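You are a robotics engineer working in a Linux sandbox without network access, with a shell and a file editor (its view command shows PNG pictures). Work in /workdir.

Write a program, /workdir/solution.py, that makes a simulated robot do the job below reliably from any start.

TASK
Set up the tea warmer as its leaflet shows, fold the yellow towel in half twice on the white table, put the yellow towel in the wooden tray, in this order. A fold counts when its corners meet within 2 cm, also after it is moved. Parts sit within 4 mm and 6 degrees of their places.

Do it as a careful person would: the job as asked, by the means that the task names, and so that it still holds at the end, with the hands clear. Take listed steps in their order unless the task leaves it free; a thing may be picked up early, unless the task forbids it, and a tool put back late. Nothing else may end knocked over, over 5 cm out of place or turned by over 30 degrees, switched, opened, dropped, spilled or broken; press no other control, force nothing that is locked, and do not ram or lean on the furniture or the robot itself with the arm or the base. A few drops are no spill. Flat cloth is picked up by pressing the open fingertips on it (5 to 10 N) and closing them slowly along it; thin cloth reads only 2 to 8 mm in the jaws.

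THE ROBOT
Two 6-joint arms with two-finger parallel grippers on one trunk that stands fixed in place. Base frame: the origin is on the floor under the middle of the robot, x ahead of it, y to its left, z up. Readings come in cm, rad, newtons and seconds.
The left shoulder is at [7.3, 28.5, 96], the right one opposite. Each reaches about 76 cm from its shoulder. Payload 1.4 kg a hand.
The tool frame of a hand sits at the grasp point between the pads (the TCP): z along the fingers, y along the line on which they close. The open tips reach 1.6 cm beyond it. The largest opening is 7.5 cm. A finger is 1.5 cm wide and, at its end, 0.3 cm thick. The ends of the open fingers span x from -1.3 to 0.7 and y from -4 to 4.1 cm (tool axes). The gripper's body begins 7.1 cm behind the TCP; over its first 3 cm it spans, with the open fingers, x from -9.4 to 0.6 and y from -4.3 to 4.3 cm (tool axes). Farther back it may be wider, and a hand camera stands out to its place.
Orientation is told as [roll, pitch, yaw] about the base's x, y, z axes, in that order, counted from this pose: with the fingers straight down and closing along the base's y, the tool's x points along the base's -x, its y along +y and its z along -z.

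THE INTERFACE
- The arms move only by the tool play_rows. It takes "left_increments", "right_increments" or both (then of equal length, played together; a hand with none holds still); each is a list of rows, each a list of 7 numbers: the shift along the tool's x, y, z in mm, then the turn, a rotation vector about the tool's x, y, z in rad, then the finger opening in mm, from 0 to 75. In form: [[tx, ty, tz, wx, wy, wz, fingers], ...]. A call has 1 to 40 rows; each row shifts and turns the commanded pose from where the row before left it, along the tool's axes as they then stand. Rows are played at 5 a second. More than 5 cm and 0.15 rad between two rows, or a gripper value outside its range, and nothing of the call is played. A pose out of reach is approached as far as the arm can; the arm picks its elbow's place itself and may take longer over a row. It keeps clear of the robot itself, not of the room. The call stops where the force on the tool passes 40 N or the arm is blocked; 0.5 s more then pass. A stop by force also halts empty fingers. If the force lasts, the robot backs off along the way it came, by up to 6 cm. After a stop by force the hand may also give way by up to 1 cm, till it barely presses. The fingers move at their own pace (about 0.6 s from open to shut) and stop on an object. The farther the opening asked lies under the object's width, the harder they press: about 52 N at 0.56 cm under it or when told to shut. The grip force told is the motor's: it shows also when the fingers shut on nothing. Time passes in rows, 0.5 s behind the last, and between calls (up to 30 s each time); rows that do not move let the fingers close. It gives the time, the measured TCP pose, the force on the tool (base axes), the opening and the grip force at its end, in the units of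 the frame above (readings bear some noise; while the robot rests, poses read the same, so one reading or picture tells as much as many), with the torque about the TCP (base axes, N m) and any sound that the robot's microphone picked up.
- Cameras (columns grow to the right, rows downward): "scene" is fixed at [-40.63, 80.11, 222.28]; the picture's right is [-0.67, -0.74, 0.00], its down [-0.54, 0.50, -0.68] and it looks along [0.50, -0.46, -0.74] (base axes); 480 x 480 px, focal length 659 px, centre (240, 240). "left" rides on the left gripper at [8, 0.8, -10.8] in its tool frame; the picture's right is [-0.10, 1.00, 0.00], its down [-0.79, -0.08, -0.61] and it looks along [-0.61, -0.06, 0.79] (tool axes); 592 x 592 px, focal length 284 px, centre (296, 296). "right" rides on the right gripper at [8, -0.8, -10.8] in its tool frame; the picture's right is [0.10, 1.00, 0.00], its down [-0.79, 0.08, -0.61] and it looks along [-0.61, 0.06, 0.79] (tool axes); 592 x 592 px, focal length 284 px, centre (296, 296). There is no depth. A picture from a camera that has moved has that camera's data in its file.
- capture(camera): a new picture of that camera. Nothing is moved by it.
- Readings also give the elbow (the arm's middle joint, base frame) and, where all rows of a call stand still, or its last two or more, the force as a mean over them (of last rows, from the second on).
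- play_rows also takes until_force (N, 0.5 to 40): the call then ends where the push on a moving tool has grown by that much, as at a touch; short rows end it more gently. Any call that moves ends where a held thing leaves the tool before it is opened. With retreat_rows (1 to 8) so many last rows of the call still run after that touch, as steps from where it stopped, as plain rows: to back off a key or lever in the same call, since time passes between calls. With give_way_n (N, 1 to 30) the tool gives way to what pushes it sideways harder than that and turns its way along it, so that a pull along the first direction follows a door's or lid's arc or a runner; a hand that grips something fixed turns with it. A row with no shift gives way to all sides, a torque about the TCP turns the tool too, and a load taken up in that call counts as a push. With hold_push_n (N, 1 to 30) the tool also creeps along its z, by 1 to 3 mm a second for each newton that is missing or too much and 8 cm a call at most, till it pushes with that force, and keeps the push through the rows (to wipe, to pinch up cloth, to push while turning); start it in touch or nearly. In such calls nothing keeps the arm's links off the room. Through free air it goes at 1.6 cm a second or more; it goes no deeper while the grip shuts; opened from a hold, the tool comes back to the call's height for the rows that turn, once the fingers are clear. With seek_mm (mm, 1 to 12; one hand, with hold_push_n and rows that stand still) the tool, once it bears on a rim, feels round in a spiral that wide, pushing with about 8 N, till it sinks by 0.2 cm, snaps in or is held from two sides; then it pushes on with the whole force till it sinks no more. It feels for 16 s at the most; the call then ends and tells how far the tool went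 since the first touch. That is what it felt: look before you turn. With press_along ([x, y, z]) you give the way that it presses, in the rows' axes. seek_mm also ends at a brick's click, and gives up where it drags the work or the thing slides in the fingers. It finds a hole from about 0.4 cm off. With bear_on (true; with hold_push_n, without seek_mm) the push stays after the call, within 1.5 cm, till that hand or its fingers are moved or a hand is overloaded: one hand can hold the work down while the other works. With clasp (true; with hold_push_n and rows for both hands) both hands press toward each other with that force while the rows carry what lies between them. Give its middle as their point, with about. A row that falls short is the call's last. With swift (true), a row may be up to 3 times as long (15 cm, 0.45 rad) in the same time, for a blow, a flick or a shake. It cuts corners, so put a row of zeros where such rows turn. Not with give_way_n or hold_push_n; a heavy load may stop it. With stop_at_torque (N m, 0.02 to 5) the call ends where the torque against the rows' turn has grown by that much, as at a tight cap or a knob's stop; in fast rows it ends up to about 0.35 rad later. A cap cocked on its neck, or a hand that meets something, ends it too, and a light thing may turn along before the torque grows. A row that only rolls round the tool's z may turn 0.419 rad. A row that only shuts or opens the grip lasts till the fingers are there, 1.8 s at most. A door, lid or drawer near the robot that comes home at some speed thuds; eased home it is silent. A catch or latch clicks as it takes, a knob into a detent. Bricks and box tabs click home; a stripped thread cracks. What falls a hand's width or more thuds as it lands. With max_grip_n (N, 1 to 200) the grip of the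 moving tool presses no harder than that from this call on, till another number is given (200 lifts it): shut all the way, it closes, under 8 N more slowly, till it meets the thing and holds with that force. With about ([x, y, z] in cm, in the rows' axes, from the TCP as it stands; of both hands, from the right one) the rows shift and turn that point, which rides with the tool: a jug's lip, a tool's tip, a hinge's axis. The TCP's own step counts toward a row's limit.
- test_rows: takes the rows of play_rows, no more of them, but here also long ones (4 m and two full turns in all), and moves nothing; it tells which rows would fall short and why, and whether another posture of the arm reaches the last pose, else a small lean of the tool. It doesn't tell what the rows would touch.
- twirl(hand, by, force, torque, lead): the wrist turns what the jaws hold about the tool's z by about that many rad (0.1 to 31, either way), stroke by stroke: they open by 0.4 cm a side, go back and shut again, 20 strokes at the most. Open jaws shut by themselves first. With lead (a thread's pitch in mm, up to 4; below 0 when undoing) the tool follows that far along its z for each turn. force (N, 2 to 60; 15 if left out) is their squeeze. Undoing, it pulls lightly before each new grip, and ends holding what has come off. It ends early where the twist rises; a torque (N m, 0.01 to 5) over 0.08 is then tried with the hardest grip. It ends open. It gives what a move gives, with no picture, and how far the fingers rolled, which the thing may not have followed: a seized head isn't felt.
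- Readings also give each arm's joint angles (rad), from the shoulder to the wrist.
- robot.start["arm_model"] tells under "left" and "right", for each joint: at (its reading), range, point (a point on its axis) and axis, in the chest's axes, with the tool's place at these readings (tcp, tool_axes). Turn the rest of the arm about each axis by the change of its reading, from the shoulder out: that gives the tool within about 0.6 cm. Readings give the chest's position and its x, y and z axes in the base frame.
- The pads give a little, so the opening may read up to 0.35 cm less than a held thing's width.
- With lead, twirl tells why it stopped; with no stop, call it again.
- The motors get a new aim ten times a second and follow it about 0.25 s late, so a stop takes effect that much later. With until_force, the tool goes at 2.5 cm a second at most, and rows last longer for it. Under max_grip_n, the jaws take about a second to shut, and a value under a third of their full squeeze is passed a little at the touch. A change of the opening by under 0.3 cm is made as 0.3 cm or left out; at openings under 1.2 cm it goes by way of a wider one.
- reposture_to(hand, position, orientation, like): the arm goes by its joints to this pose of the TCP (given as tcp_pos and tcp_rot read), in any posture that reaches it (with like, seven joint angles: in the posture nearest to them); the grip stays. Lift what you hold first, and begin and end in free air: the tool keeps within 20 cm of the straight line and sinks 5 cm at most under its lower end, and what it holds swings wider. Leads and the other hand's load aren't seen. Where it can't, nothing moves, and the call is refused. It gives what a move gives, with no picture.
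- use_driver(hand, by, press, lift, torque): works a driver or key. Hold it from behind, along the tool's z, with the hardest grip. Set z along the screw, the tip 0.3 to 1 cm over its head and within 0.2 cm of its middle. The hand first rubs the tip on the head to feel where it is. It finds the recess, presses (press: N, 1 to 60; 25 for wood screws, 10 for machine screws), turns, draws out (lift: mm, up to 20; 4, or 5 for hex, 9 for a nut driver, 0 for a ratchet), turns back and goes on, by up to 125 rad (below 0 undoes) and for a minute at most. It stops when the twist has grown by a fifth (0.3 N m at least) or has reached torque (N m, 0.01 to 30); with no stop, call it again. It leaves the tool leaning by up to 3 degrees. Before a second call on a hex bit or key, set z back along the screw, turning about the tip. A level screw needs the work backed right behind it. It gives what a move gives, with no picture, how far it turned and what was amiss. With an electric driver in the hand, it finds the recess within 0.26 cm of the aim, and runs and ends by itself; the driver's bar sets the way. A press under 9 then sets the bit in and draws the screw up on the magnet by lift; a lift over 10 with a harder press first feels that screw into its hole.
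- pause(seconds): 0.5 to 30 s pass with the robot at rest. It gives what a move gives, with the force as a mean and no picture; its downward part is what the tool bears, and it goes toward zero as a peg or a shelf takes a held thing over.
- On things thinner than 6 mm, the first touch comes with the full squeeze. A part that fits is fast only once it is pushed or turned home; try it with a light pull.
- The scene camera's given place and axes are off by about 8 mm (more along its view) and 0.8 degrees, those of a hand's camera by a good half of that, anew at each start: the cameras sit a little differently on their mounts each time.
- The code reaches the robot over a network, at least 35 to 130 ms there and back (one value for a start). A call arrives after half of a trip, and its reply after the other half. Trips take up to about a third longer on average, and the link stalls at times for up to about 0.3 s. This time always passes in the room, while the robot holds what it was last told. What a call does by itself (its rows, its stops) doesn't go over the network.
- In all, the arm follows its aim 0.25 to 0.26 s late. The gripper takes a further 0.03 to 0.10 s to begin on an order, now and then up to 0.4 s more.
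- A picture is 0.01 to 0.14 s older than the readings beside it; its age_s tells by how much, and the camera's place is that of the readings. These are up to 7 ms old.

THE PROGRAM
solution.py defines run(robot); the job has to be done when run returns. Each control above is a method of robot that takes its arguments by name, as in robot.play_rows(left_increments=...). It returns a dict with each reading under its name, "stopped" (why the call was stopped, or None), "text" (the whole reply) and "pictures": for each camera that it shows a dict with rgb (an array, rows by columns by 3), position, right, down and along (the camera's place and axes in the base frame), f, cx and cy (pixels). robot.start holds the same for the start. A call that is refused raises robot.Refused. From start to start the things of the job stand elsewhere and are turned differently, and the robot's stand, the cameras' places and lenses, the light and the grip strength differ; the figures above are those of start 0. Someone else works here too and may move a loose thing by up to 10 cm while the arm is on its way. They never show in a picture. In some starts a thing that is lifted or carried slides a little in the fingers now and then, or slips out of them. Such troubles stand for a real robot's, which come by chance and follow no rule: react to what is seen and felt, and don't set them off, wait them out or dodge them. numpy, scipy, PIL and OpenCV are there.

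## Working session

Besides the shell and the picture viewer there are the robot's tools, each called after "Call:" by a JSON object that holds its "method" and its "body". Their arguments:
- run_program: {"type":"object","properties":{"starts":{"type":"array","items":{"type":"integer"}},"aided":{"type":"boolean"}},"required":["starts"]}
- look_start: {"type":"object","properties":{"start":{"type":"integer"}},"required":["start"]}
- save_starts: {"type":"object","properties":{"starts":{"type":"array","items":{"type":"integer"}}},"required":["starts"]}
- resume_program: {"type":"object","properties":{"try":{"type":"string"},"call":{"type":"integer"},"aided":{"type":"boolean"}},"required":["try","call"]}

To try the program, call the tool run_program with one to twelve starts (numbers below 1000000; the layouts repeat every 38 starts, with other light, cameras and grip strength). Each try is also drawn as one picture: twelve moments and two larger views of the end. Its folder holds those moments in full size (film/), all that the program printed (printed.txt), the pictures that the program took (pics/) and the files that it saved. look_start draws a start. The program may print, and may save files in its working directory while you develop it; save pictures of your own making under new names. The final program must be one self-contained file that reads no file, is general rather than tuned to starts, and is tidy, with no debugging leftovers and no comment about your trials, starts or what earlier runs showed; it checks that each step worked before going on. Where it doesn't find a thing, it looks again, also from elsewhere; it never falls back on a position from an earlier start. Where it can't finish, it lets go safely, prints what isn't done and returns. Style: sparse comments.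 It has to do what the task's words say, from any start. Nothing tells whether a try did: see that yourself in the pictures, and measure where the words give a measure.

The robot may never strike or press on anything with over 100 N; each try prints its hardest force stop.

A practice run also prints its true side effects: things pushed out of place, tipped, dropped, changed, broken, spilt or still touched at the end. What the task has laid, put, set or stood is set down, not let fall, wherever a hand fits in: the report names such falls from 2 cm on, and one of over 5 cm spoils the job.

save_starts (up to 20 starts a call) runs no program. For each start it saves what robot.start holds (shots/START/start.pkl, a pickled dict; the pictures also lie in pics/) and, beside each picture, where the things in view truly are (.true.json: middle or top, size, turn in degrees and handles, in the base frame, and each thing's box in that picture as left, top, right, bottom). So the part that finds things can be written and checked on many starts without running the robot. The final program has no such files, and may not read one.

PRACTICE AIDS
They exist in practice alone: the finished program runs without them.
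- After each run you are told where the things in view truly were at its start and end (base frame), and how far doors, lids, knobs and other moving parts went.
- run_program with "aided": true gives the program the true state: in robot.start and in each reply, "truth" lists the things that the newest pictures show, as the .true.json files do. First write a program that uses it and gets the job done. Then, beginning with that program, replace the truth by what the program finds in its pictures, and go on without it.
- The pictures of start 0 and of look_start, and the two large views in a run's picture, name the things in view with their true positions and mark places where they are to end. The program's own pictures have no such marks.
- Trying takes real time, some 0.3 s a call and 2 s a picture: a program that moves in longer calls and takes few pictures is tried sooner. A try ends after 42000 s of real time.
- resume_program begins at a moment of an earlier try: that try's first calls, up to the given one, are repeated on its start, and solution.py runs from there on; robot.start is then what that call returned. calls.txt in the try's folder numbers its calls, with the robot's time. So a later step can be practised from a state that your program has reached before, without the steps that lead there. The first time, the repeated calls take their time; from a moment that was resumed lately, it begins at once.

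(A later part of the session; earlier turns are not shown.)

```bash
cd /workdir && cat src/c_vision.py
```

```text
# ---------------------------------------------------------------- pictures

HAND = 15  # label of the fingers in a rendering; parts are numbered from 1
CLEAR_ROWS = 385  # below this row a hand camera sees its own gripper


def ramp(v, low, high):
    return np.clip((v - low) / (high - low), 0, 1)


class View:
    """A white-balanced picture with the pose of its camera."""

    def __init__(self, picture, white):
        self.rgb = picture['rgb']
        self.f, self.centre = picture['f'], np.array([picture['cx'], picture['cy']])
        self.pose = pose(picture['position'], turn(turn_of(np.c_[picture['right'], picture['down'], picture['along']])))
        image = cv2.GaussianBlur(self.rgb.astype(np.float32), (0, 0), 0.7)
        pixels = image[:CLEAR_ROWS:3, ::3].reshape(-1, 3) + 1
        if white is None:
            white = np.median(image[470:560, 230:370], axis=(0, 1))
        for spread in (0.2, 0.1, 0.06):
            ratio = pixels / white
            level = ratio.mean(1)
            neutral = np.ptp(ratio, axis=1) < spread * level
            neutral &= level > 0.65 * np.percentile(level, 90)
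            if neutral.sum() > 300:
                white = np.median(pixels[neutral], axis=0)
        self.white = white
        self.image = image / white.astype(np.float32)
        self.likeness = {}

    def project(self, X):
        Y = (X - self.pose[:3, 3]) @ self.pose[:3, :3]
        return Y[..., :2] / np.maximum(Y[..., 2:], 0.5) * self.f + self.centre, Y[..., 2]

    def on_plane(self, pixels, z):
        rays = np.insert((np.asarray(pixels) - self.centre) / self.f, 2, 1.0, axis=-1) @ self.pose[:3, :3].T
        return self.pose[:3, 3] + rays * (z - self.pose[2, 3]) / np.minimum(rays[..., 2:], -0.05)

    def like(self, colour):
        """How much each pixel looks like the colour, from 0 to 1."""
        if not self.likeness:
            r, g, b = cv2.split(cv2.GaussianBlur(self.image, (0, 0), 1.0))
            level = (r + g + b) / 3
            green, yellow = (g - r) / (level + 0.1), ((r + g) / 2 - b) / (level + 0.1)
            neutral = ramp(green, 0.18, 0.08) * ramp(yellow, 0.25, 0.12)
            ground = cv2.blur(cv2.dilate(cv2.medianBlur(level, 5), np.ones((15, 15))), (15, 15))
            self.likeness = {
                'green': ramp(green, 0.08, 0.2) * ramp(yellow - green, 0.25, 0.1),
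                'yellow': ramp(yellow, 0.12, 0.3) * ramp(green, 0.05, -0.02),
                'olive': ramp(yellow, 0.15, 0.3) * ramp(green, -0.06, 0.0) * ramp(yellow - green, 0.05, 0.2) * ramp(level, 0.7, 0.55),
                'brown': ramp(-green, 0.2, 0.35) * ramp(level, 0.75, 0.6),
                'table': ramp(np.hypot(green, yellow), 0.11, 0.07) * ramp(level, 0.25, 0.4),
                'black': ramp(level, 0.6, 0.4) * neutral,
                'grey': ramp(level / ground, 0.92, 0.72) * neutral * ramp(level, 0.15, 0.3),
            }
        return self.likeness[colour]


def lookup(image, pixels, outside=0):
    """Nearest values of a half-size or full-size map of the picture."""
    at = np.floor(pixels * (image.shape[1] / 592)).astype(int)
    inside = (at >= 0).all(-1) & (at[..., 0] < image.shape[1]) & (at[..., 1] < image.shape[0])
    return np.where(inside, image[at[..., 1] * inside, at[..., 0] * inside], outside)


def render(view, clouds):
    """Half-size depth and label maps of labelled point clouds."""
    key = np.full((CLEAR_ROWS // 2, 296), 1e7, np.float32)
    for label, cloud in clouds:
        u, depth = view.project(cloud)
        keep = (depth > 2) & (u >= 0).all(1) & (u[:, 0] < 592) & (u[:, 1] < CLEAR_ROWS - 1)
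        u = (u[keep] / 2).astype(int)
        np.minimum.at(key.ravel(), u[:, 1] * 296 + u[:, 0], (np.round(depth[keep] * 50) * 16 + label).astype(np.float32))
    key = cv2.erode(key, np.ones((3, 3))).astype(int)
    return key // 16 / 50, key % 16


def edge_offsets(image, pixels, normals, channels, reach):
    """Where along each normal its channel drops most sharply, and by how much."""
    s = np.arange(-np.ceil(reach.max()) - 2, np.ceil(reach.max()) + 2.1, 0.5)
    at = (pixels[:, None] + s[:, None] * normals[:, None] - 0.5).astype(np.float32)
    values = cv2.remap(image, at[..., 0], at[..., 1], cv2.INTER_LINEAR, borderMode=cv2.BORDER_REPLICATE)
    values = (values * channels[:, None]).sum(2)
    drop, s = values[:, :-4] - values[:, 4:], s[2:-2]
    drop = np.where((channels > 0).all(1, keepdims=True), abs(drop), drop)
    near = s / reach[:, None]
    i, j = np.arange(len(drop)), (drop * np.exp(-0.5 * near ** 2) * (abs(near) <= 1)).argmax(1)
    for _ in range(3):
        j = np.clip(j, 1, len(s) - 2)
        j = np.clip(j + (drop[i, j + 1] > drop[i, j]) - (drop[i, j - 1] > drop[i, j]), 1, len(s) - 2)
    a, b, c = drop[i, j - 1], drop[i, j], drop[i, j + 1]
    return s[j] + 0.5 * np.clip(0.5 * (a - c) / np.minimum(a - 2 * b + c, -1e-6), -1, 1), b


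def image_normals(view, X, N):
    """Pixels, unit normals in the picture, and pixels per cm of shift, for edge points X with normals N."""
    u, depth = view.project(X)
    n = (N @ view.pose[:3, :3])[:, :2]
    return u, unit(n), N * (view.f / np.maximum(depth, 0.5) / np.maximum(norm(n, axis=1), 1e-3))[:, None]


def camera_mount(view, reading, opening):
    """The camera's pose in the frame of the fingers, fitted to their outline in a picture of the empty hand."""
    sides = []
    for s in (1, -1):
        corners = (FINGER_OUTLINE + [0, opening / 2, 0]) * [1, s, 1]
        for a, b, n in zip(corners, corners[1:], (12, 12, 2, 4, 22)):
            sides += [np.r_[a + (b - a) * t, (b - a) * s] for t in 0.05 + 0.9 * (np.arange(n) + 0.5) / n]
    X, tangents = np.split(np.array(sides), 2, axis=1)
    nominal = view.pose = inv(reading) @ view.pose
    prior = np.repeat([0.35, 0.005], 3) ** -2.0
    for reach in (24, 18, 14, 10, 6, 4, 3, 2, 2):
        N = unit(np.cross(tangents, X - view.pose[:3, 3]))
        u, n, a = image_normals(view, X, N * np.sign(N[0, 1]))
        image = np.log(view.image + 0.25) if reach > 4 else view.image * 1.6
        e, strength = edge_offsets(image, u, n, np.tile(DARK, (len(X), 1)), np.full(len(X), reach))
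        w = (strength > 0.1) / (1 + (e / max(0.5, reach / 2.5)) ** 2) ** 2 / 0.09
        J = -np.c_[a, np.cross(X - view.pose[:3, 3], a)]
        step = np.linalg.solve(J.T @ (J * w[:, None]) + np.diag(prior), J.T @ (w * e) + prior * gap(view.pose, nominal))
        view.pose = nudged(view.pose, step)
    return view.pose, np.mean((abs(e) < 0.8) & (strength > 0.1))


# ---------------------------------------------------------------- what is where

OUTLINE_CHANNEL = {'green': GREEN, 'yellow': YELLOW, 'black': DARK, 'grey': DARK, 'olive': np.array([-0.3, 0.0, -0.7]),
                   'brown': np.array([0.4, -0.5, -0.5])}
ON_TABLE = (0.5, 0.5, 0.02, 0.002, 0.002, 0.04)


class World:
    """One Kalman filter over the arms' errors and the parts' poses, fed by edges in the hand cameras' pictures."""

    def __init__(self, arms):
        self.arms = arms
        self.things = all_things()
        self.slots, size = {}, 0
        for item, n in [(arm, len(Arm.SPREAD)) for arm in arms] + [(thing, 6) for thing in self.things.values()]:
            self.slots[item], size = slice(size, size + n), size + n
        self.cov = np.eye(size)
        for arm in arms:
            self.forget(arm, Arm.SPREAD)

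    def forget(self, item, spread):
        slot = self.slots[item]
        self.cov[slot], self.cov[:, slot] = 0, 0
        self.cov[slot, slot] = np.diag(np.square(spread))

    def loosen(self, thing, amount):
        """Allows for a shift on its base, or for a slide and a swing between the fingers."""
        if thing.holder is None:
            ways = np.diag([1, 1, 0, 0, 0, 0.1 * bool(thing.symmetry)])
        else:
            ways = np.diag([1, 0.2, 1, 0.04, 0.14, 0.04]) * ([1, 1, 1, 0, 0, 0] if thing.name == 'ball' else 1)
            ways[4, :3] = np.cross(ways[4, 3:], thing.pose[:3, 3])
        self.cov[self.slots[thing], self.slots[thing]] += ways.T @ ways * amount ** 2

    def arm_moved(self, arm, before):
        local = slice(self.slots[arm].stop - 6, self.slots[arm].stop)
        keep = arm.persistence(before)
        arm.errors[-6:] *= keep
        self.cov[local] *= keep
        self.cov[:, local] *= keep
        self.cov[local, local] += np.diag((1 - keep ** 2) * Arm.SPREAD[-6:] ** 2)

    def put(self, thing, T, spread, holder=None):
        thing.pose, thing.holder = T if holder is None else inv(holder.pose) @ T, holder
        self.forget(thing, spread)

    def known(self):
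        return [thing for thing in self.things.values() if thing.pose is not None]

    def clearance(self, poses, opening, skip=(), held=None, fingers=COARSE_FINGER):
        """For each pose of a hand, how far it and what it holds stay from the parts."""
        clouds = [both_fingers(fingers, opening), HAND_BODY] + ([apply(held.pose, held.tree.data[::5])] if held else [])
        slack = np.concatenate([np.full(len(cloud), s) for cloud, s in zip(clouds, (0.1, 0.6, 0.2))])
        T = np.array(poses)
        X = np.vstack(clouds) @ T[:, :3, :3].transpose(0, 2, 1) + T[:, None, :3, 3]
        room = np.where(slack > 0.5, X[..., 2] - TABLE - 1, 3.0)
        for thing in self.known():
            if thing.holder is None and thing not in skip:
                Y = apply(inv(thing.pose), X)
                near = (Y[..., 2] < thing.height + 3) & (norm(Y[..., :2], axis=2) < thing.radius + 3)
                distance = thing.tree.query(Y[near], distance_upper_bound=3.6)[0]
                room[near] = np.minimum(room[near], distance - np.broadcast_to(slack, near.shape)[near])
        return room.min(1)

    def snapshot(self):
        return self.cov.copy(), [arm.errors.copy() for arm in self.arms], [thing.pose for thing in self.things.values()]

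    def restore(self, snapshot):
        self.cov = snapshot[0].copy()
        for arm, errors in zip(self.arms, snapshot[1]):
            arm.errors = errors.copy()
        for thing, T in zip(self.things.values(), snapshot[2]):
            thing.pose = T

    def correct(self, x):
        for arm in self.arms:
            arm.errors = arm.errors + x[self.slots[arm]]
        for thing in self.known():
            thing.pose = nudged(thing.pose, x[self.slots[thing]])

    def rendering(self, view, arm, things):
        view.pose = arm.pose @ arm.mount
        labels = list(self.things.values())
        clouds = [(labels.index(thing) + 1, apply(thing.place, thing.cloud)) for thing in things]
        return render(view, clouds + [(HAND, apply(arm.pose, both_fingers(FINGER, arm.width)))])

    def visible_edges(self, view, arm, things):
        depths, labels = self.rendering(view, arm, self.known())
        colours = np.array(['table'] + [thing.colour for thing in self.things.values()] + ['hand'] * HAND)
        near_hand = cv2.dilate((labels == HAND).astype(np.uint8), np.ones((3, 3)))
        found = {}
        for thing in things:
            T = thing.place
            E = thing.edges(apply(inv(T), view.pose[:3, 3]))
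            X = apply(T, E[:, :3])
            u, n, _ = image_normals(view, X, E[:, 3:6] @ T[:3, :3].T)
            depth = view.project(X)[1]
            outline = ~E[:, 6:].any(1)
            behind, within = colours[lookup(labels, u + 6 * n)], lookup(labels, u - 2 * n)
            ok = (u > 5).all(1) & (u[:, 0] < 587) & (depth > 3) & (lookup(near_hand, u, 1) == 0)
            ok &= (within == list(self.things).index(thing.name) + 1) & (lookup(depths, u) > depth - np.where(outline, 3.0, 1.0))
            ok &= ~outline | ((behind != thing.colour) & (behind != 'hand') & (lookup(depths, u + 6 * n) > depth - 0.5))
            E[outline, 6:] = OUTLINE_CHANNEL.get(thing.colour, 0)
            if thing.colour in ('black', 'grey'):
                E[outline & (behind == 'green'), 6:] = -GREEN
            if ok.sum() >= 12:
                first = np.unique(np.c_[u[ok] // 4, outline[ok]], axis=0, return_index=True)[1]
                found[thing] = E[ok][first]
        return found

    def jacobian(self, arm, thing, X, a):
        """How the filter's terms move the part's points X along a, as seen from the hand."""
        J = np.zeros((len(X), len(self.cov)))
        J[:, self.slots[thing]] = np.c_[a, np.cross(X - thing.place[:3, 3], a)]
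        if thing.holder is arm:
            J[:, self.slots[thing]] = J[:, self.slots[thing]] @ np.kron(np.eye(2), arm.pose[:3, :3])
        else:
            J[:, self.slots[arm]] = -np.c_[a, np.cross(X - arm.pose[:3, 3], a)] @ arm.error_terms
        return J

    def rough_step(self, view, arm, things):
        """Tries out the three main ways in which the filter's errors can shift the picture."""
        rows, flows = [], []
        for thing, E in self.visible_edges(view, arm, things).items():
            E = E[::1 + len(E) // 30]
            X = apply(thing.place, E[:, :3])
            u, n, _ = image_normals(view, X, E[:, 3:6] @ thing.place[:3, :3].T)
            slopes = np.stack([view.project(X + d)[0] - u for d in 0.01 * np.eye(3)], 2) * 100
            rows.append(np.c_[u, n, E[:, 6:]])
            flows.append(self.jacobian(arm, thing, X.repeat(2, 0), slopes.reshape(-1, 3)))
        if not rows:
            return np.zeros(len(self.cov))
        (u, n, channels), root = np.split(np.vstack(rows), [2, 4], axis=1), np.linalg.cholesky(self.cov)
        shifts, sizes, ways = np.linalg.svd(np.vstack(flows) @ root, full_matrices=False)
        counts = np.minimum(sizes[:3] / np.sqrt(len(u)) * 1.6, (18, 12, 4)).astype(int)
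        tries = np.stack(np.meshgrid(*(np.arange(-k, k + 1) * 4 / (k + 0.5) for k in counts)), -1).reshape(-1, 3)
        at = u + (tries * sizes[:3] @ shifts[:, :3].T).reshape(len(tries), -1, 2)
        inner, outer = (cv2.remap(view.image, (at + s * n).astype(np.float32), None, cv2.INTER_NEAREST,
                                  borderMode=cv2.BORDER_REPLICATE) for s in (-3, 3))
        drop = ((inner - outer) * channels).sum(2)
        scores = ramp(np.where((channels > 0).all(1), abs(drop), drop), 0.03, 0.2).mean(1) - 0.012 * (tries ** 2).sum(1)
        return root @ (tries[scores.argmax()] @ ways[:3])

    def fit(self, view, arm, things, rough=False):
        """Updates the filter from one picture. Gives, for each part in view, the share of its edges that were met."""
        prior = np.linalg.inv(self.cov)
        x = self.rough_step(view, arm, things) if rough else np.zeros(len(self.cov))
        self.correct(x)
        for stage, widest in enumerate((12, 9, 7, 5, 4, 3, 2, 2) if rough else (28, 18, 11, 7, 4, 3, 2, 2)):
            view.pose = arm.pose @ arm.mount
            if stage in (0, 2, 4):
                edges = self.visible_edges(view, arm, things)
            info, pull, met = prior.copy(), -prior @ x, {}
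            for thing, E in edges.items():
                T = thing.place
                X = apply(T, E[:, :3])
                u, n, a = image_normals(view, X, E[:, 3:6] @ T[:3, :3].T)
                J = self.jacobian(arm, thing, X, a)
                reach = np.clip(3 * np.sqrt(((J @ self.cov) * J).sum(1)) + 2, 2, widest)
                e, strength = edge_offsets(view.image, u, n, E[:, 6:], reach)
                noise = np.hypot(0.35, 0.025 * norm(a, axis=1))
                w = ramp(strength, 0.025, 0.1) / (1 + (e / np.maximum(1.3 * noise, reach / 3)) ** 2) ** 2
                w *= min(1, 40 / len(E)) / noise ** 2
                info += J.T @ (J * w[:, None])
                pull += J.T @ (w * e)
                met[thing] = np.mean((strength > 0.04) & (abs(e) < 0.6 + 1.5 * noise))
            step = np.linalg.solve(info, pull)
            x += step
            self.correct(step)
        self.cov = np.linalg.inv(info)
        self.cov = (self.cov + self.cov.T) / 2
        view.pose = arm.pose @ arm.mount
        view.edges = edges
        return met

    def match(self, view, thing, E, origins, free):
        """Colour contrast across the edges E for each origin, scaled down where they are hidden."""
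        steps = (-0.9, 0.5) if thing.colour in ('green', 'brown') and len(origins) > 1 else (-0.3, 0.3)
        inner, outer = (view.project(origins[:, None] + E[:, :3] + s * E[:, 3:6])[0] for s in steps)
        seen = lookup(free, inner) & lookup(free, outer)
        like = view.like(thing.colour)
        contrast = ((lookup(like, inner) - lookup(like, outer)) * seen).sum(1)
        score = contrast / np.maximum(seen.sum(1), 0.75 * len(E))
        if thing.colour == 'yellow':
            halo = view.project(origins[:, None] + around(17) * (thing.radius + 1.3) + UP)[0]
            seen = lookup(free, halo)
            score *= ramp((lookup(view.like('table'), halo) * seen).sum(1) / np.maximum(seen.sum(1), 1), 0.35, 0.65)
        return score

    def candidates(self, view, arm, thing, z, low, high):
        others = [other for other in self.known() if other is not thing and other.name != 'dish']
        free = self.rendering(view, arm, others)[1] == 0
        grid = np.stack(np.meshgrid(*[np.arange(-3.8, 4, 0.4)] * 2, [0.0]), -1).reshape(-1, 3)
        tiles = np.stack(np.meshgrid(*(np.arange(a + 4, b + 3.9, 8) for a, b in zip(low, high)), [z]), -1).reshape(-1, 3)
        origins, scores = [tiles[:1]], [0]
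        for tile in tiles[(abs(view.project(tiles)[0] - [296, 190]) < [380, 270]).all(1)]:
            E = thing.edges(view.pose[:3, 3] - tile, 1 if thing.symmetry in (90, 360) else None)
            E = E[~E[:, 6:].any(1)] if thing.outlined else E[~(E[:, 6:] > 0).all(1)]
            E = E[outermost(E, view.pose[:3, 3] - tile)] if thing.colour != 'black' else E
            origins.append(tile + grid)
            scores.append(self.match(view, thing, E[::max(1, len(E) // 45)], origins[-1], free))
        origins, scores = np.vstack(origins), np.hstack(scores) * 1.0
        scores *= ((origins[:, :2] > low) & (origins[:, :2] < high)).all(1)
        for _ in range(3):
            best = scores.argmax()
            if scores[best] < 0.45:
                return
            yield origins[best], scores[best]
            scores[norm(origins - origins[best], axis=1) < 3] = 0

    def scan_yaw(self, view, arm, thing):
        """Turns a part about its axis to where its notches, arms or handle show best."""
        free = self.rendering(view, arm, [])[1] == 0
        origin = thing.place[:3, 3]
        if thing.name == 'warmer':
            u = view.project(origin + around(721)[:-1, None] * np.linspace(5.72, 6.0, 4)[:, None] + 5 * UP)[0]
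            at = (u - 0.5).astype(np.float32)
            rim = np.log(cv2.remap(view.image, at[..., 0], at[..., 1], cv2.INTER_LINEAR).mean(1) + 0.05)
            seen = ndimage.minimum_filter1d(lookup(free, u).all(1), 21, mode='wrap')
            odd = ramp(norm(rim - ndimage.median_filter(rim, (61, 1), mode='wrap'), axis=1), 0.05, 0.25) * seen
            window = 1.5 * (abs(np.arange(-30, 31)) <= 10) - 0.5
            scores = ndimage.convolve1d(odd, window / 42, mode='wrap').reshape(4, -1).sum(0)
            yaws = np.arange(180) / 2
        else:
            yaws, scores = np.arange(0, thing.symmetry, thing.symmetry / 90), []
            for yaw in yaws:
                R = turn(UP * np.radians(yaw))
                E = thing.edges((view.pose[:3, 3] - origin) @ R)
                E = E[norm(E[:, :2], axis=1) > (2.6 if thing.name == 'grate' else 6.0)][::3]
                scores.append(self.match(view, thing, np.c_[E[:, :3] @ R.T, E[:, 3:6] @ R.T], origin[None], free)[0])
        return yaws[np.argmax(scores)], np.max(scores)

    def best_of(self, view, arm, thing, poses, keep=False):
        """Fits the part from each of the poses and takes the one whose edges are met best."""
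        before, fits = self.snapshot(), []
        for T in ([None] if keep else []) + poses:
            self.restore(before)
            if T is not None:
                self.put(thing, T, ON_TABLE)
            share = self.fit(view, arm, self.known()).get(thing, 0)
            fits.append(((share - 0.7) * len(view.edges.get(thing, ())) + 8 * (T is None), share, self.snapshot()))
        _, share, state = max(fits, key=lambda fit: fit[0])
        self.restore(state)
        return share

    def turns(self, view, arm, thing):
        """The poses that a scan round the part's axis suggests."""
        yaw = self.scan_yaw(view, arm, thing)[0] if thing.name != 'tray' else 0.0
        return [pose(thing.pose[:3, 3], turn(UP * np.radians(yaw + flip))) for flip in range(0, thing.symmetry, 180)]

    def find(self, view, arm, thing, low, high, z=TABLE, needed=0.42):
        """Searches a rectangle for a part standing at height z and takes the best fit into the filter."""
        thing.pose, thing.holder = None, None
        before, best = self.snapshot(), (needed, None)
        for origin, score in list(self.candidates(view, arm, thing, z, low, high)):
            if score < best[0]:
                break
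            self.restore(before)
            poses = [pose(origin)]
            if thing.symmetry:
                self.put(thing, poses[0], ON_TABLE)
                if thing.colour == 'green':
                    self.fit(view, arm, self.known())
                poses = self.turns(view, arm, thing)
                self.restore(before)
            share = self.best_of(view, arm, thing, poses)
            log('     cand', thing.name, origin, round(score, 2), round(share, 2))
            if share ** 2 * score > best[0]:
                best = share ** 2 * score, self.snapshot()
        self.restore(best[1] or before)
        return best[1] is not None


def outermost(E, eye):
    """Which edges lie on the hull of the whole figure."""
    rays = E[:, :3] - eye
    rays = rays[:, :2] / rays[:, 2:]
    sides = ConvexHull(rays).equations
    return (rays @ sides[:, :2].T + sides[:, 2]).max(1) > -0.15 / eye[2]
```

```bash
cd /workdir && cat dev/rec.py dev/lab.py dev/x8.py dev/x2.py tools/build.sh tools/pm.py tools/sum.sh tools/recs.py tools/dv.py tools/ed.py; ls runs | tail -5; ls runs/020_start2; cat runs/020_start2/printed.txt | tail -30
```

```text
# ======== development wrapper ========
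import pickle, time, traceback
np.set_printoptions(precision=2, suppress=True, linewidth=220)
_LOG = open('dev.txt', 'w', buffering=1)
def log(*a): print(*a, file=_LOG)
def _strip(r):
    r = dict(r)
    if 'pictures' in r: r['pictures'] = {c: {k: v for k, v in p.items() if k != 'rgb'} for c, p in r['pictures'].items()}
    return r
class Rec:
    def __init__(s, robot):
        s.r = robot; s.start = robot.start; s.Refused = robot.Refused; s.n = 0; s.truth = {}
        s.f = open('rec.pkl', 'wb'); pickle.dump(robot.start, s.f); s.note(robot.start)
    def note(s, r):
        s.seen = [t['name'] for t in r.get('truth') or []]
        for t in r.get('truth') or []: s.truth[t['name']] = t
    def __getattr__(s, name):
        def call(**k):
            t = time.time(); s.n += 1
            r = getattr(s.r, name)(**k); s.note(r)
            pickle.dump((name, k, _strip(r)), s.f); s.f.flush()
            if name == 'play_rows':
                o = {a: b for a, b in k.items() if 'incre' not in a and a != 'press_along'}
                for h in ('left', 'right'):
                    if h + '_increments' in k:
                        log(f'  #{s.n} t{r["clock"]:.0f} {h[0]} n{len(k[h+"_increments"])}', np.array(r[h + '_tcp_pos']), np.degrees(r[h + '_tcp_rot']).round(0), 'F', r[h + '_force'], 'w', r[h + '_width'], r[h + '_finger_force'], o or '', (r['stopped'] or '')[:75], r.get('sound') or '', f'{time.time()-t:.1f}s')
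            else: log(f'  #{s.n}', name, k, f'{time.time()-t:.1f}s')
            return r
        return call
_NAMES={'green tea warmer':'warmer','tealight':'tealight','cross grate':'grate','green teapot':'teapot','ginger piece':'ginger','steel infuser':'infuser','blooming tea ball':'ball','green teapot lid':'lid'}
def _overlay(view):
    im = view.rgb[:400].copy()
    for th, E in view.edges_before.items():
        if th.pose is None: continue
        T = th.place; u, n, a = image_normals(view, apply(T, E[:, :3]), E[:, 3:6] @ T[:3, :3].T)
        e, b = edge_offsets(view.image, u, n, E[:, 6:], np.full(len(E), 3.)); ok = (b > .04) & (abs(e) < .6 + 1.5 * np.hypot(.35, .025 * norm(a, axis=1)))
        for q, k in zip(u, ok): cv2.circle(im, (int(q[0]), int(q[1])), 1, (0, 0, 255) if k else (255, 0, 0), -1)
    return im
def debug_look(worker, arm, view):
    log('     met', ' '.join(f'{t.name[:5]}:{m:.2f}/{len(view.edges.get(t, []))}' for t, m in view.met.items()), 'lost' if view.lost else '', [t.name for t in view.lost] or '')
    cv2.imwrite(f'ov_{worker.robot.n:03d}.jpg', _overlay(view)[..., ::-1], [1, 88])
def log_truth(robot, worker):
    T = {_NAMES[n]: t for n, t in robot.truth.items() if n in _NAMES}
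    if 'warmer' in T:
        w = np.array(T['warmer']['centre']); out = []
        for n, z in dict(tealight=-1.1, grate=2.3, teapot=7.3, ginger=4.2, infuser=8.9, ball=7.6, lid=13.0).items():
            if n in T:
                d = np.array(T[n]['centre']) - w - [0, 0, z] - (.18 * heading(T[n]['yaw']) if n == 'teapot' else 0)
                if norm(d[:2]) < 5: out.append(f"{n[:5]}:{d[0]:.1f},{d[1]:.1f},{d[2]:.1f}" + (f" y{wrap(T[n]['yaw'] - T['warmer']['yaw'], 90):.0f}" if n in ('grate', 'teapot') else '') + (f" t{T[n]['tilt']}" if T[n]['tilt'] else ''))
        log('TRUTH', ' | '.join(out))
def save_state(worker, name='state.pkl'):
    keys = ('errors', 'mount', 'white', 'opening', 'held')
    pickle.dump(dict(n=worker.robot.n, start={k: v for k, v in worker.robot.start.items() if k != 'pictures'}, cov=worker.world.cov, arms=[{k: getattr(a, k) for k in keys} for a in worker.arms], things={n: t.pose for n, t in worker.things.items()}), open(name, 'wb'))
    log('STATE', name, 'call', worker.robot.n)
def load_state(robot, path):
    import base64, zlib; S = pickle.loads(zlib.decompress(base64.b64decode(path))); now = robot.start; robot.start = S['start']
    worker = Worker(robot); worker.world.cov = S['cov']
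    for a, d in zip(worker.arms, S['arms']):
        a.__dict__.update(d)
        if a.side + '_tcp_pos' in now: a.read(now)
    for n, T in S['things'].items(): worker.things[n].pose = T
    robot.start = dict(S['start'], **now); robot.n = S['n']
    return worker
STARTS={0: [20.0, -52.1, 98.9, 27.4, -0.1, 96.8], 1: [30.7, -24.6, 103.2, 27.0, 4.5, 100.8], 2: [22.2, -50.5, 96.8, 26.5, 6.3, 96.8], 3: [29.6, -15.5, 99.3, 30.4, 13.8, 101.1], 4: [34.8, -18.7, 96.8, 30.6, 13.2, 96.8], 5: [21.8, -50.9, 96.7, 27.1, 3.4, 96.8], 6: [32.2, -36.0, 96.8, 27.1, -0.9, 96.8], 7: [20.0, -52.4, 96.8, 27.3, 1.1, 96.8], 8: [31.8, -30.9, 96.8, 26.8, 5.2, 96.8], 9: [31.4, -30.0, 96.8, 27.1, 3.3, 96.8], 10: [18.1, -53.7, 102.2, 27.3, 0.8, 96.9], 11: [24.9, -47.7, 96.7, 31.4, 11.3, 96.8], 12: [32.5, -28.5, 99.1, 27.3, 2.0, 96.9], 13: [24.2, -48.4, 96.7, 30.9, 12.2, 96.8], 14: [18.8, -53.0, 96.8, 27.3, 0.9, 96.8], 15: [23.8, -49.2, 96.6, 31.4, 11.3, 96.8], 16: [18.2, -53.0, 96.8, 27.2, 2.6, 96.8], 17: [31.0, -24.4, 101.9, 27.0, 4.1, 96.8], 18: [18.8, -52.8, 96.7, 27.4, 1.2, 96.8], 19: [31.9, -28.8, 96.8, 27.2, 2.3, 96.8], 20: [31.2, -24.1, 96.8, 26.7, 5.0, 96.7], 21: [31.6, -39.7, 96.8, 26.9, -4.2, 96.8], 22: [33.1, -21.7, 96.8, 26.6, 5.9, 96.8], 23: [17.1, -53.5, 96.8, 27.2, -1.3, 96.9], 24: [33.7, -28.6, 96.8, 26.8, 5.2, 96.9], 25: [32.8, -21.9, 99.7, 26.5, 6.3, 100.6], 26: [18.6, -52.8, 96.8, 27.2, 2.5, 96.9], 27: [24.4, -48.7, 96.7, 31.6, 11.2, 96.8], 28: [30.5, -25.0, 102.6, 26.7, 5.9, 100.8], 29: [32.5, -30.9, 96.8, 27.3, 1.9, 99.1], 30: [30.8, -24.7, 96.8, 27.2, 2.8, 96.8], 31: [31.1, -24.2, 96.8, 32.1, 8.9, 96.8], 32: [34.5, -31.0, 96.8, 27.0, 4.5, 96.8], 33: [23.4, -49.0, 96.8, 31.9, 9.7, 96.8], 34: [26.0, -46.8, 101.0, 30.6, 13.7, 99.5], 35: [21.2, -51.0, 96.8, 27.2, 1.9, 96.9], 36: [31.9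, -23.2, 103.0, 27.0, 4.2, 96.8], 37: [30.3, -25.2, 102.1, 26.6, 6.5, 96.8]}
def which(robot):
    p = np.r_[robot.start['right_tcp_pos'], robot.start['left_tcp_pos']]
    return min(STARTS, key=lambda s: norm(p - STARTS[s]))
def debug_picture(t, arm): t.worker.robot.capture(camera=arm.side)
def debug_plan(t, p):
    im = np.clip(p.image * 200, 0, 255).astype(np.uint8) * p.seen[..., None]
    im[p.cloth & ~morph(p.cloth, cv2.MORPH_ERODE, .15)] = (255, 0, 0)
    cv2.imwrite(f'plan_{t.worker.robot.n:03d}.jpg', im[::-1, ::-1, ::-1])
def truth_of(t):
    r = t.worker.robot; T = r.truth['yellow towel']; return np.array(T['own_corners']), T
def debug_corners(t, tag):
    C, T = truth_of(t); log('TOWEL', tag, 'mine', t.corners.ravel().round(1), 'true', C.ravel().round(1), 'top', T['top_z'], 'open', T.get('lies_open'))
def result(t, tag):
    C, T = truth_of(t); d = lambda a, b: (C[a] - C[b]).round(1)
    log('RESULT', tag, '#', t.worker.robot.n, '0-3', d(0, 3), '1-2', d(1, 2), *(('0-1', d(0, 1), '3-2', d(3, 2), 'max', norm(C[:, None] - C, axis=2).max().round(1)) if tag != 'fold1' else ()), 'top', T['top_z'], 'open', T.get('lies_open'))
def quick_start(robot):
    """Calibrates the right arm on the loose parts and pretends that the stack stands."""
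    w = Worker(robot); w.picture(w.left); w.park(w.left); tea = TeaWarmer(w)
    for x, y, z, yaw, lean in SEARCH_POSES[:3] + [(42, -14, 98, 25, 20), (34, -8, 96, -15, 5)]:
        w.travel(w.right, aim((x, y, z), yaw, lean)); tea.look()
    w.park(w.right); pretend(w); return w
def pretend(w):
    real = w.world.clearance; th = w.things
    def clearance(*a, **k):
        keep = th['teapot'].pose, th['lid'].pose; c = th['warmer'].pose[:3, 3]
        th['teapot'].pose, th['lid'].pose = upright(c + 5.38 * UP, -135), pose(c + 13.6 * UP)
        r = real(*a, **k); th['teapot'].pose, th['lid'].pose = keep; return r
    w.world.clearance = clearance
def run(robot):
    robot = Rec(robot)
    try:
        w = quick_start(robot); t = Towel(w); t.find(); t.survey(); save_state(w)
        t.first_fold(); t.survey(.4); result(t, 'fold1'); save_state(w, 'state1.pkl')
        t.second_fold(); t.survey(.8); result(t, 'fold2'); save_state(w, 'state2.pkl')
    except Exception:
        log(traceback.format_exc()); print(traceback.format_exc()[-100:])
def run(robot):
    robot = Rec(robot)
    try:
        worker = Worker(robot)
        worker.park(worker.left)
        TeaWarmer(worker).set_up()
        robot.capture(camera='scene'); log_truth(robot, worker)
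        worker.park(worker.right)
        save_state(worker)
    except Exception:
        log(traceback.format_exc()); print(traceback.format_exc()[-150:])
#!/bin/sh
cd /workdir; x=$1; shift; cat src/*.py dev/rec.py dev/lab.py dev/$x.py > solution.py; for l in "$@"; do echo "$l" >> solution.py; done; python -m pyflakes solution.py 2>/dev/null; python -m py_compile solution.py
"""pm.py cols w crop(x0,y0,x1,y1|full) run:call,call ... -> view/m.png (pictures by call number)"""
import sys,glob,cv2,numpy as np,pickle
sys.path.insert(0,'/workdir/tools')
from recs import load
cols,w=int(sys.argv[1]),int(sys.argv[2]); crop=None if sys.argv[3]=='full' else list(map(int,sys.argv[3].split(',')))
ims=[]
for a in sys.argv[4:]:
    run,sel=a.split(':'); run=glob.glob(f'/workdir/runs/{run}*')[0] if '_' not in run else '/workdir/runs/'+run
    L=[l.split() for l in open(run+'/dev.txt') if l.startswith('  #') and ' capture ' in l]
    files=sorted(glob.glob(run+'/pics/*.png'))[-len(L):]; by={int(l[0][1:]):f for l,f in zip(L,files)}; ks=sorted(by)
    for s in sel.split(','):
        if s[0]=='p': fs=[(s,glob.glob(f'{run}/plan_{int(s[1:]):03d}.jpg')[0])]
        elif '-' in s[1:]: lo,hi=s.rstrip('lrs').split('-'); fs=[(k,by[k]) for k in ks if int(lo)<=k<=int(hi) and (s[-1].isdigit() or by[k].split('_')[-1][0]==s[-1])]
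        else: k=ks[int(s)] if s[0]=='-' else int(s); fs=[(k,by[k])]
        for k,f in fs:
            im=cv2.imread(f); h=w if not crop else w*(crop[3]-crop[1])//(crop[2]-crop[0])
            if crop and s[0]!='p' and 'scene' not in f: im=im[crop[1]:crop[3],crop[0]:crop[2]]
            if 'scene' in f: im=im[100:480,0:380]
            sc=min(w/im.shape[1],h/im.shape[0]); im=cv2.resize(im,None,fx=sc,fy=sc,interpolation=cv2.INTER_AREA if sc<1 else cv2.INTER_CUBIC)
            o=np.zeros((h,w,3),np.uint8); o[:im.shape[0],:im.shape[1]]=im[:h,:w]
            cv2.putText(o,f'{run.split("/")[-1].replace("_start","/")} #{k}{f.split("_")[-1][0] if s[0]!="p" else ""}',(3,13),0,.45,(0,0,255),1,16); ims.append(o)
ims+=[ims[0]*0]*(-len(ims)%cols)
cv2.imwrite('/workdir/view/m.png',np.vstack([np.hstack(ims[i:i+cols]) for i in range(0,len(ims),cols)]))
#!/bin/sh
# summary of the newest run (or of the run number given)
cd /workdir/runs; n=${1:-$(ls | tail -1 | cut -d_ -f1)}
for d in ${n}_*; do echo "## $d calls $(grep -c '^  #' $d/dev.txt) pics $(grep -c 'capture' $d/dev.txt)"; grep -E "^STATE|^== |SLIPPED|LOST|Error|Failed|^TRUTH|^RESULT|^!" $d/dev.txt | awk '/^== /{st=$3;next} /^TRUTH/{t=$0;next} {print st": "substr($0,1,170)} END{print t}'; done
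import pickle
def load(run):
    f=open(f'/workdir/runs/{run}/rec.pkl','rb'); out=[('start',{},pickle.load(f))]
    while True:
        try: out.append(pickle.load(f))
        except EOFError: return out
import sys,os; sys.path.insert(0,'/workdir/tools')
from common import *
import time
def log(*a): print(*a)
for _f in sorted(glob.glob('/workdir/src/*.py')): exec(compile(open(_f).read(),_f,'exec'))
NAMES={'green tea warmer':'warmer','tealight':'tealight','cross grate':'grate','green teapot':'teapot','ginger piece':'ginger','steel infuser':'infuser','blooming tea ball':'ball','green teapot lid':'lid','little dish':'dish'}
def true_poses(truth):
    out={}
    for t in truth:
        if t['name'] in NAMES:
            n=NAMES[t['name']]; T=pose([*t['centre'][:2],74.42 if n=='ball' else 74.],turn(UP*np.radians(t['yaw'])))
            if n=='teapot': T=T@pose([-.18,0,0])
            out[n]=T
    return out
def shot_truth(s):
    out={}
    for f in glob.glob(f'/workdir/shots/{s}/pics/*.true.json'):
        for t in json.load(open(f))['things']: out[t['name']]=t
    return list(out.values())
def overlay(view,edges=None,s=1,rows=400):
    im=cv2.resize(view.rgb[:rows],None,fx=s,fy=s,interpolation=cv2.INTER_CUBIC)
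    for th,E in (edges or view.edges).items():
        T=th.place; u,n,a=image_normals(view,apply(T,E[:,:3]),E[:,3:6]@T[:3,:3].T)
        e,b=edge_offsets(view.image,u,n,E[:,6:],np.full(len(E),3.)); ok=(b>.04)&(abs(e)<.6+1.5*np.hypot(.35,.025*norm(a,axis=1)))
        for q,k in zip(u,ok): cv2.circle(im,(int(q[0]*s),int(q[1]*s)),1,(0,0,255) if k else (255,0,0),-1)
    return im
def sub(path, old, new, count=1):
    path = {'A':'src/a_core.py','B':'src/b_shapes.py','C':'src/c_vision.py','D':'src/d_motion.py','E':'src/e_tea.py','F':'src/f_cloth.py','G':'src/g_towel.py'}.get(path, path)
    s = open(path).read()
    assert old in s, (path, old)
    open(path, 'w').write(s.replace(old, new, count))
018_start5
019_start28
020_start12
020_start2
020_start8
calls.txt
dev.txt
film
film.png
ov_004.jpg
ov_006.jpg
ov_008.jpg
ov_010.jpg
ov_012.jpg
ov_015.jpg
ov_017.jpg
ov_019.jpg
ov_021.jpg
ov_023.jpg
ov_025.jpg
ov_027.jpg
ov_029.jpg
pics
plan_015.jpg
plan_017.jpg
plan_019.jpg
plan_021.jpg
plan_023.jpg
plan_025.jpg
plan_027.jpg
plan_029.jpg
printed.txt
rec.pkl
solution.py
survey
    raise Failed('cannot see the whole towel')
<run_path>.Failed: cannot see the whole towel
```

```bash
cd /workdir && python tools/pm.py 3 500 0,0,720,440 020_start2:p23,p25 020_start12:p23,p25 020_start8:p23,p25; cp view/m.png view/m1.png; python tools/pm.py 3 500 0,0,592,400 020_start2:23,25 020_start12:23,25 020_start8:23,25; grep -E "travel|met|cand|mount" runs/020_start2/dev.txt | tail -22
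```

```text
   travel right [ 42. -14.  98.] 25 height 98.0 miss [0.33 0.64 0.12]
     met warme:0.93/198 teali:1.00/23 ball:1.00/44 infus:0.67/51  
   travel right [34. -8. 96.] -15 height 97.9 miss [-0.49 -0.43 -0.  ]
     met warme:0.93/46 grate:1.00/84 teapo:0.87/52 teali:1.00/24 ball:1.00/25 ginge:1.00/22 infus:0.89/45  
   travel right [ 27. -40.  99.] 0 height 99.0 miss [0.69 0.02 0.03]
   travel left [ 42.  28. 101.] 0 height 101.0 miss [-0.11  0.2  -0.45]
     met   
     cand tray [50.  32.2 74. ] 0.8 0.99
   travel left [44. 16. 98.] -25 height 102.2 miss [-0.25 -0.14  0.25]
     met warme:1.00/121 teapo:0.66/32 teali:1.00/8 ball:1.00/9 infus:0.86/43 tray:1.00/100  
   travel left [38.  2. 98.] -30 height 98.0 miss [ 0.43  0.19 -0.29]
     met warme:0.99/92 grate:1.00/66 teapo:0.66/92 lid:0.91/34 teali:1.00/21 ball:1.00/16 ginge:1.00/18 infus:0.71/38 tray:0.90/48  
   travel left [38. 34. 96.] 25 height 98.2 miss [ 0.01 -0.38 -0.35]
     met tray:0.95/151  
   travel left [ 41.48   5.39 105.05] -15 height 105.1 miss [0.17 0.07 0.25]
     met warme:1.00/118 grate:1.00/20 teapo:0.82/50 teali:1.00/26 ball:0.96/23 ginge:1.00/11 infus:0.88/48 tray:1.00/84  
   travel left [ 42.71   8.14 105.05] -30 height 105.0 miss [-0.15 -0.07 -0.18]
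     met warme:0.99/108 grate:1.00/70 teapo:0.80/95 lid:1.00/13 teali:1.00/20 ball:1.00/18 ginge:1.00/18 infus:0.82/34 tray:1.00/80  
   travel left [ 38.7    2.37 103.88] 0 height 105.3 miss [-0.09 -0.1   0.45]
     met warme:0.95/148 teali:1.00/35 ball:1.00/35 infus:0.72/36 tray:0.81/127  
   travel left [ 38.6    2.35 103.98] 0 height 104.0 miss [-0.02  0.08 -0.16]
     met warme:0.98/146 teali:1.00/35 ball:1.00/33 infus:0.74/39 tray:0.77/126  
```

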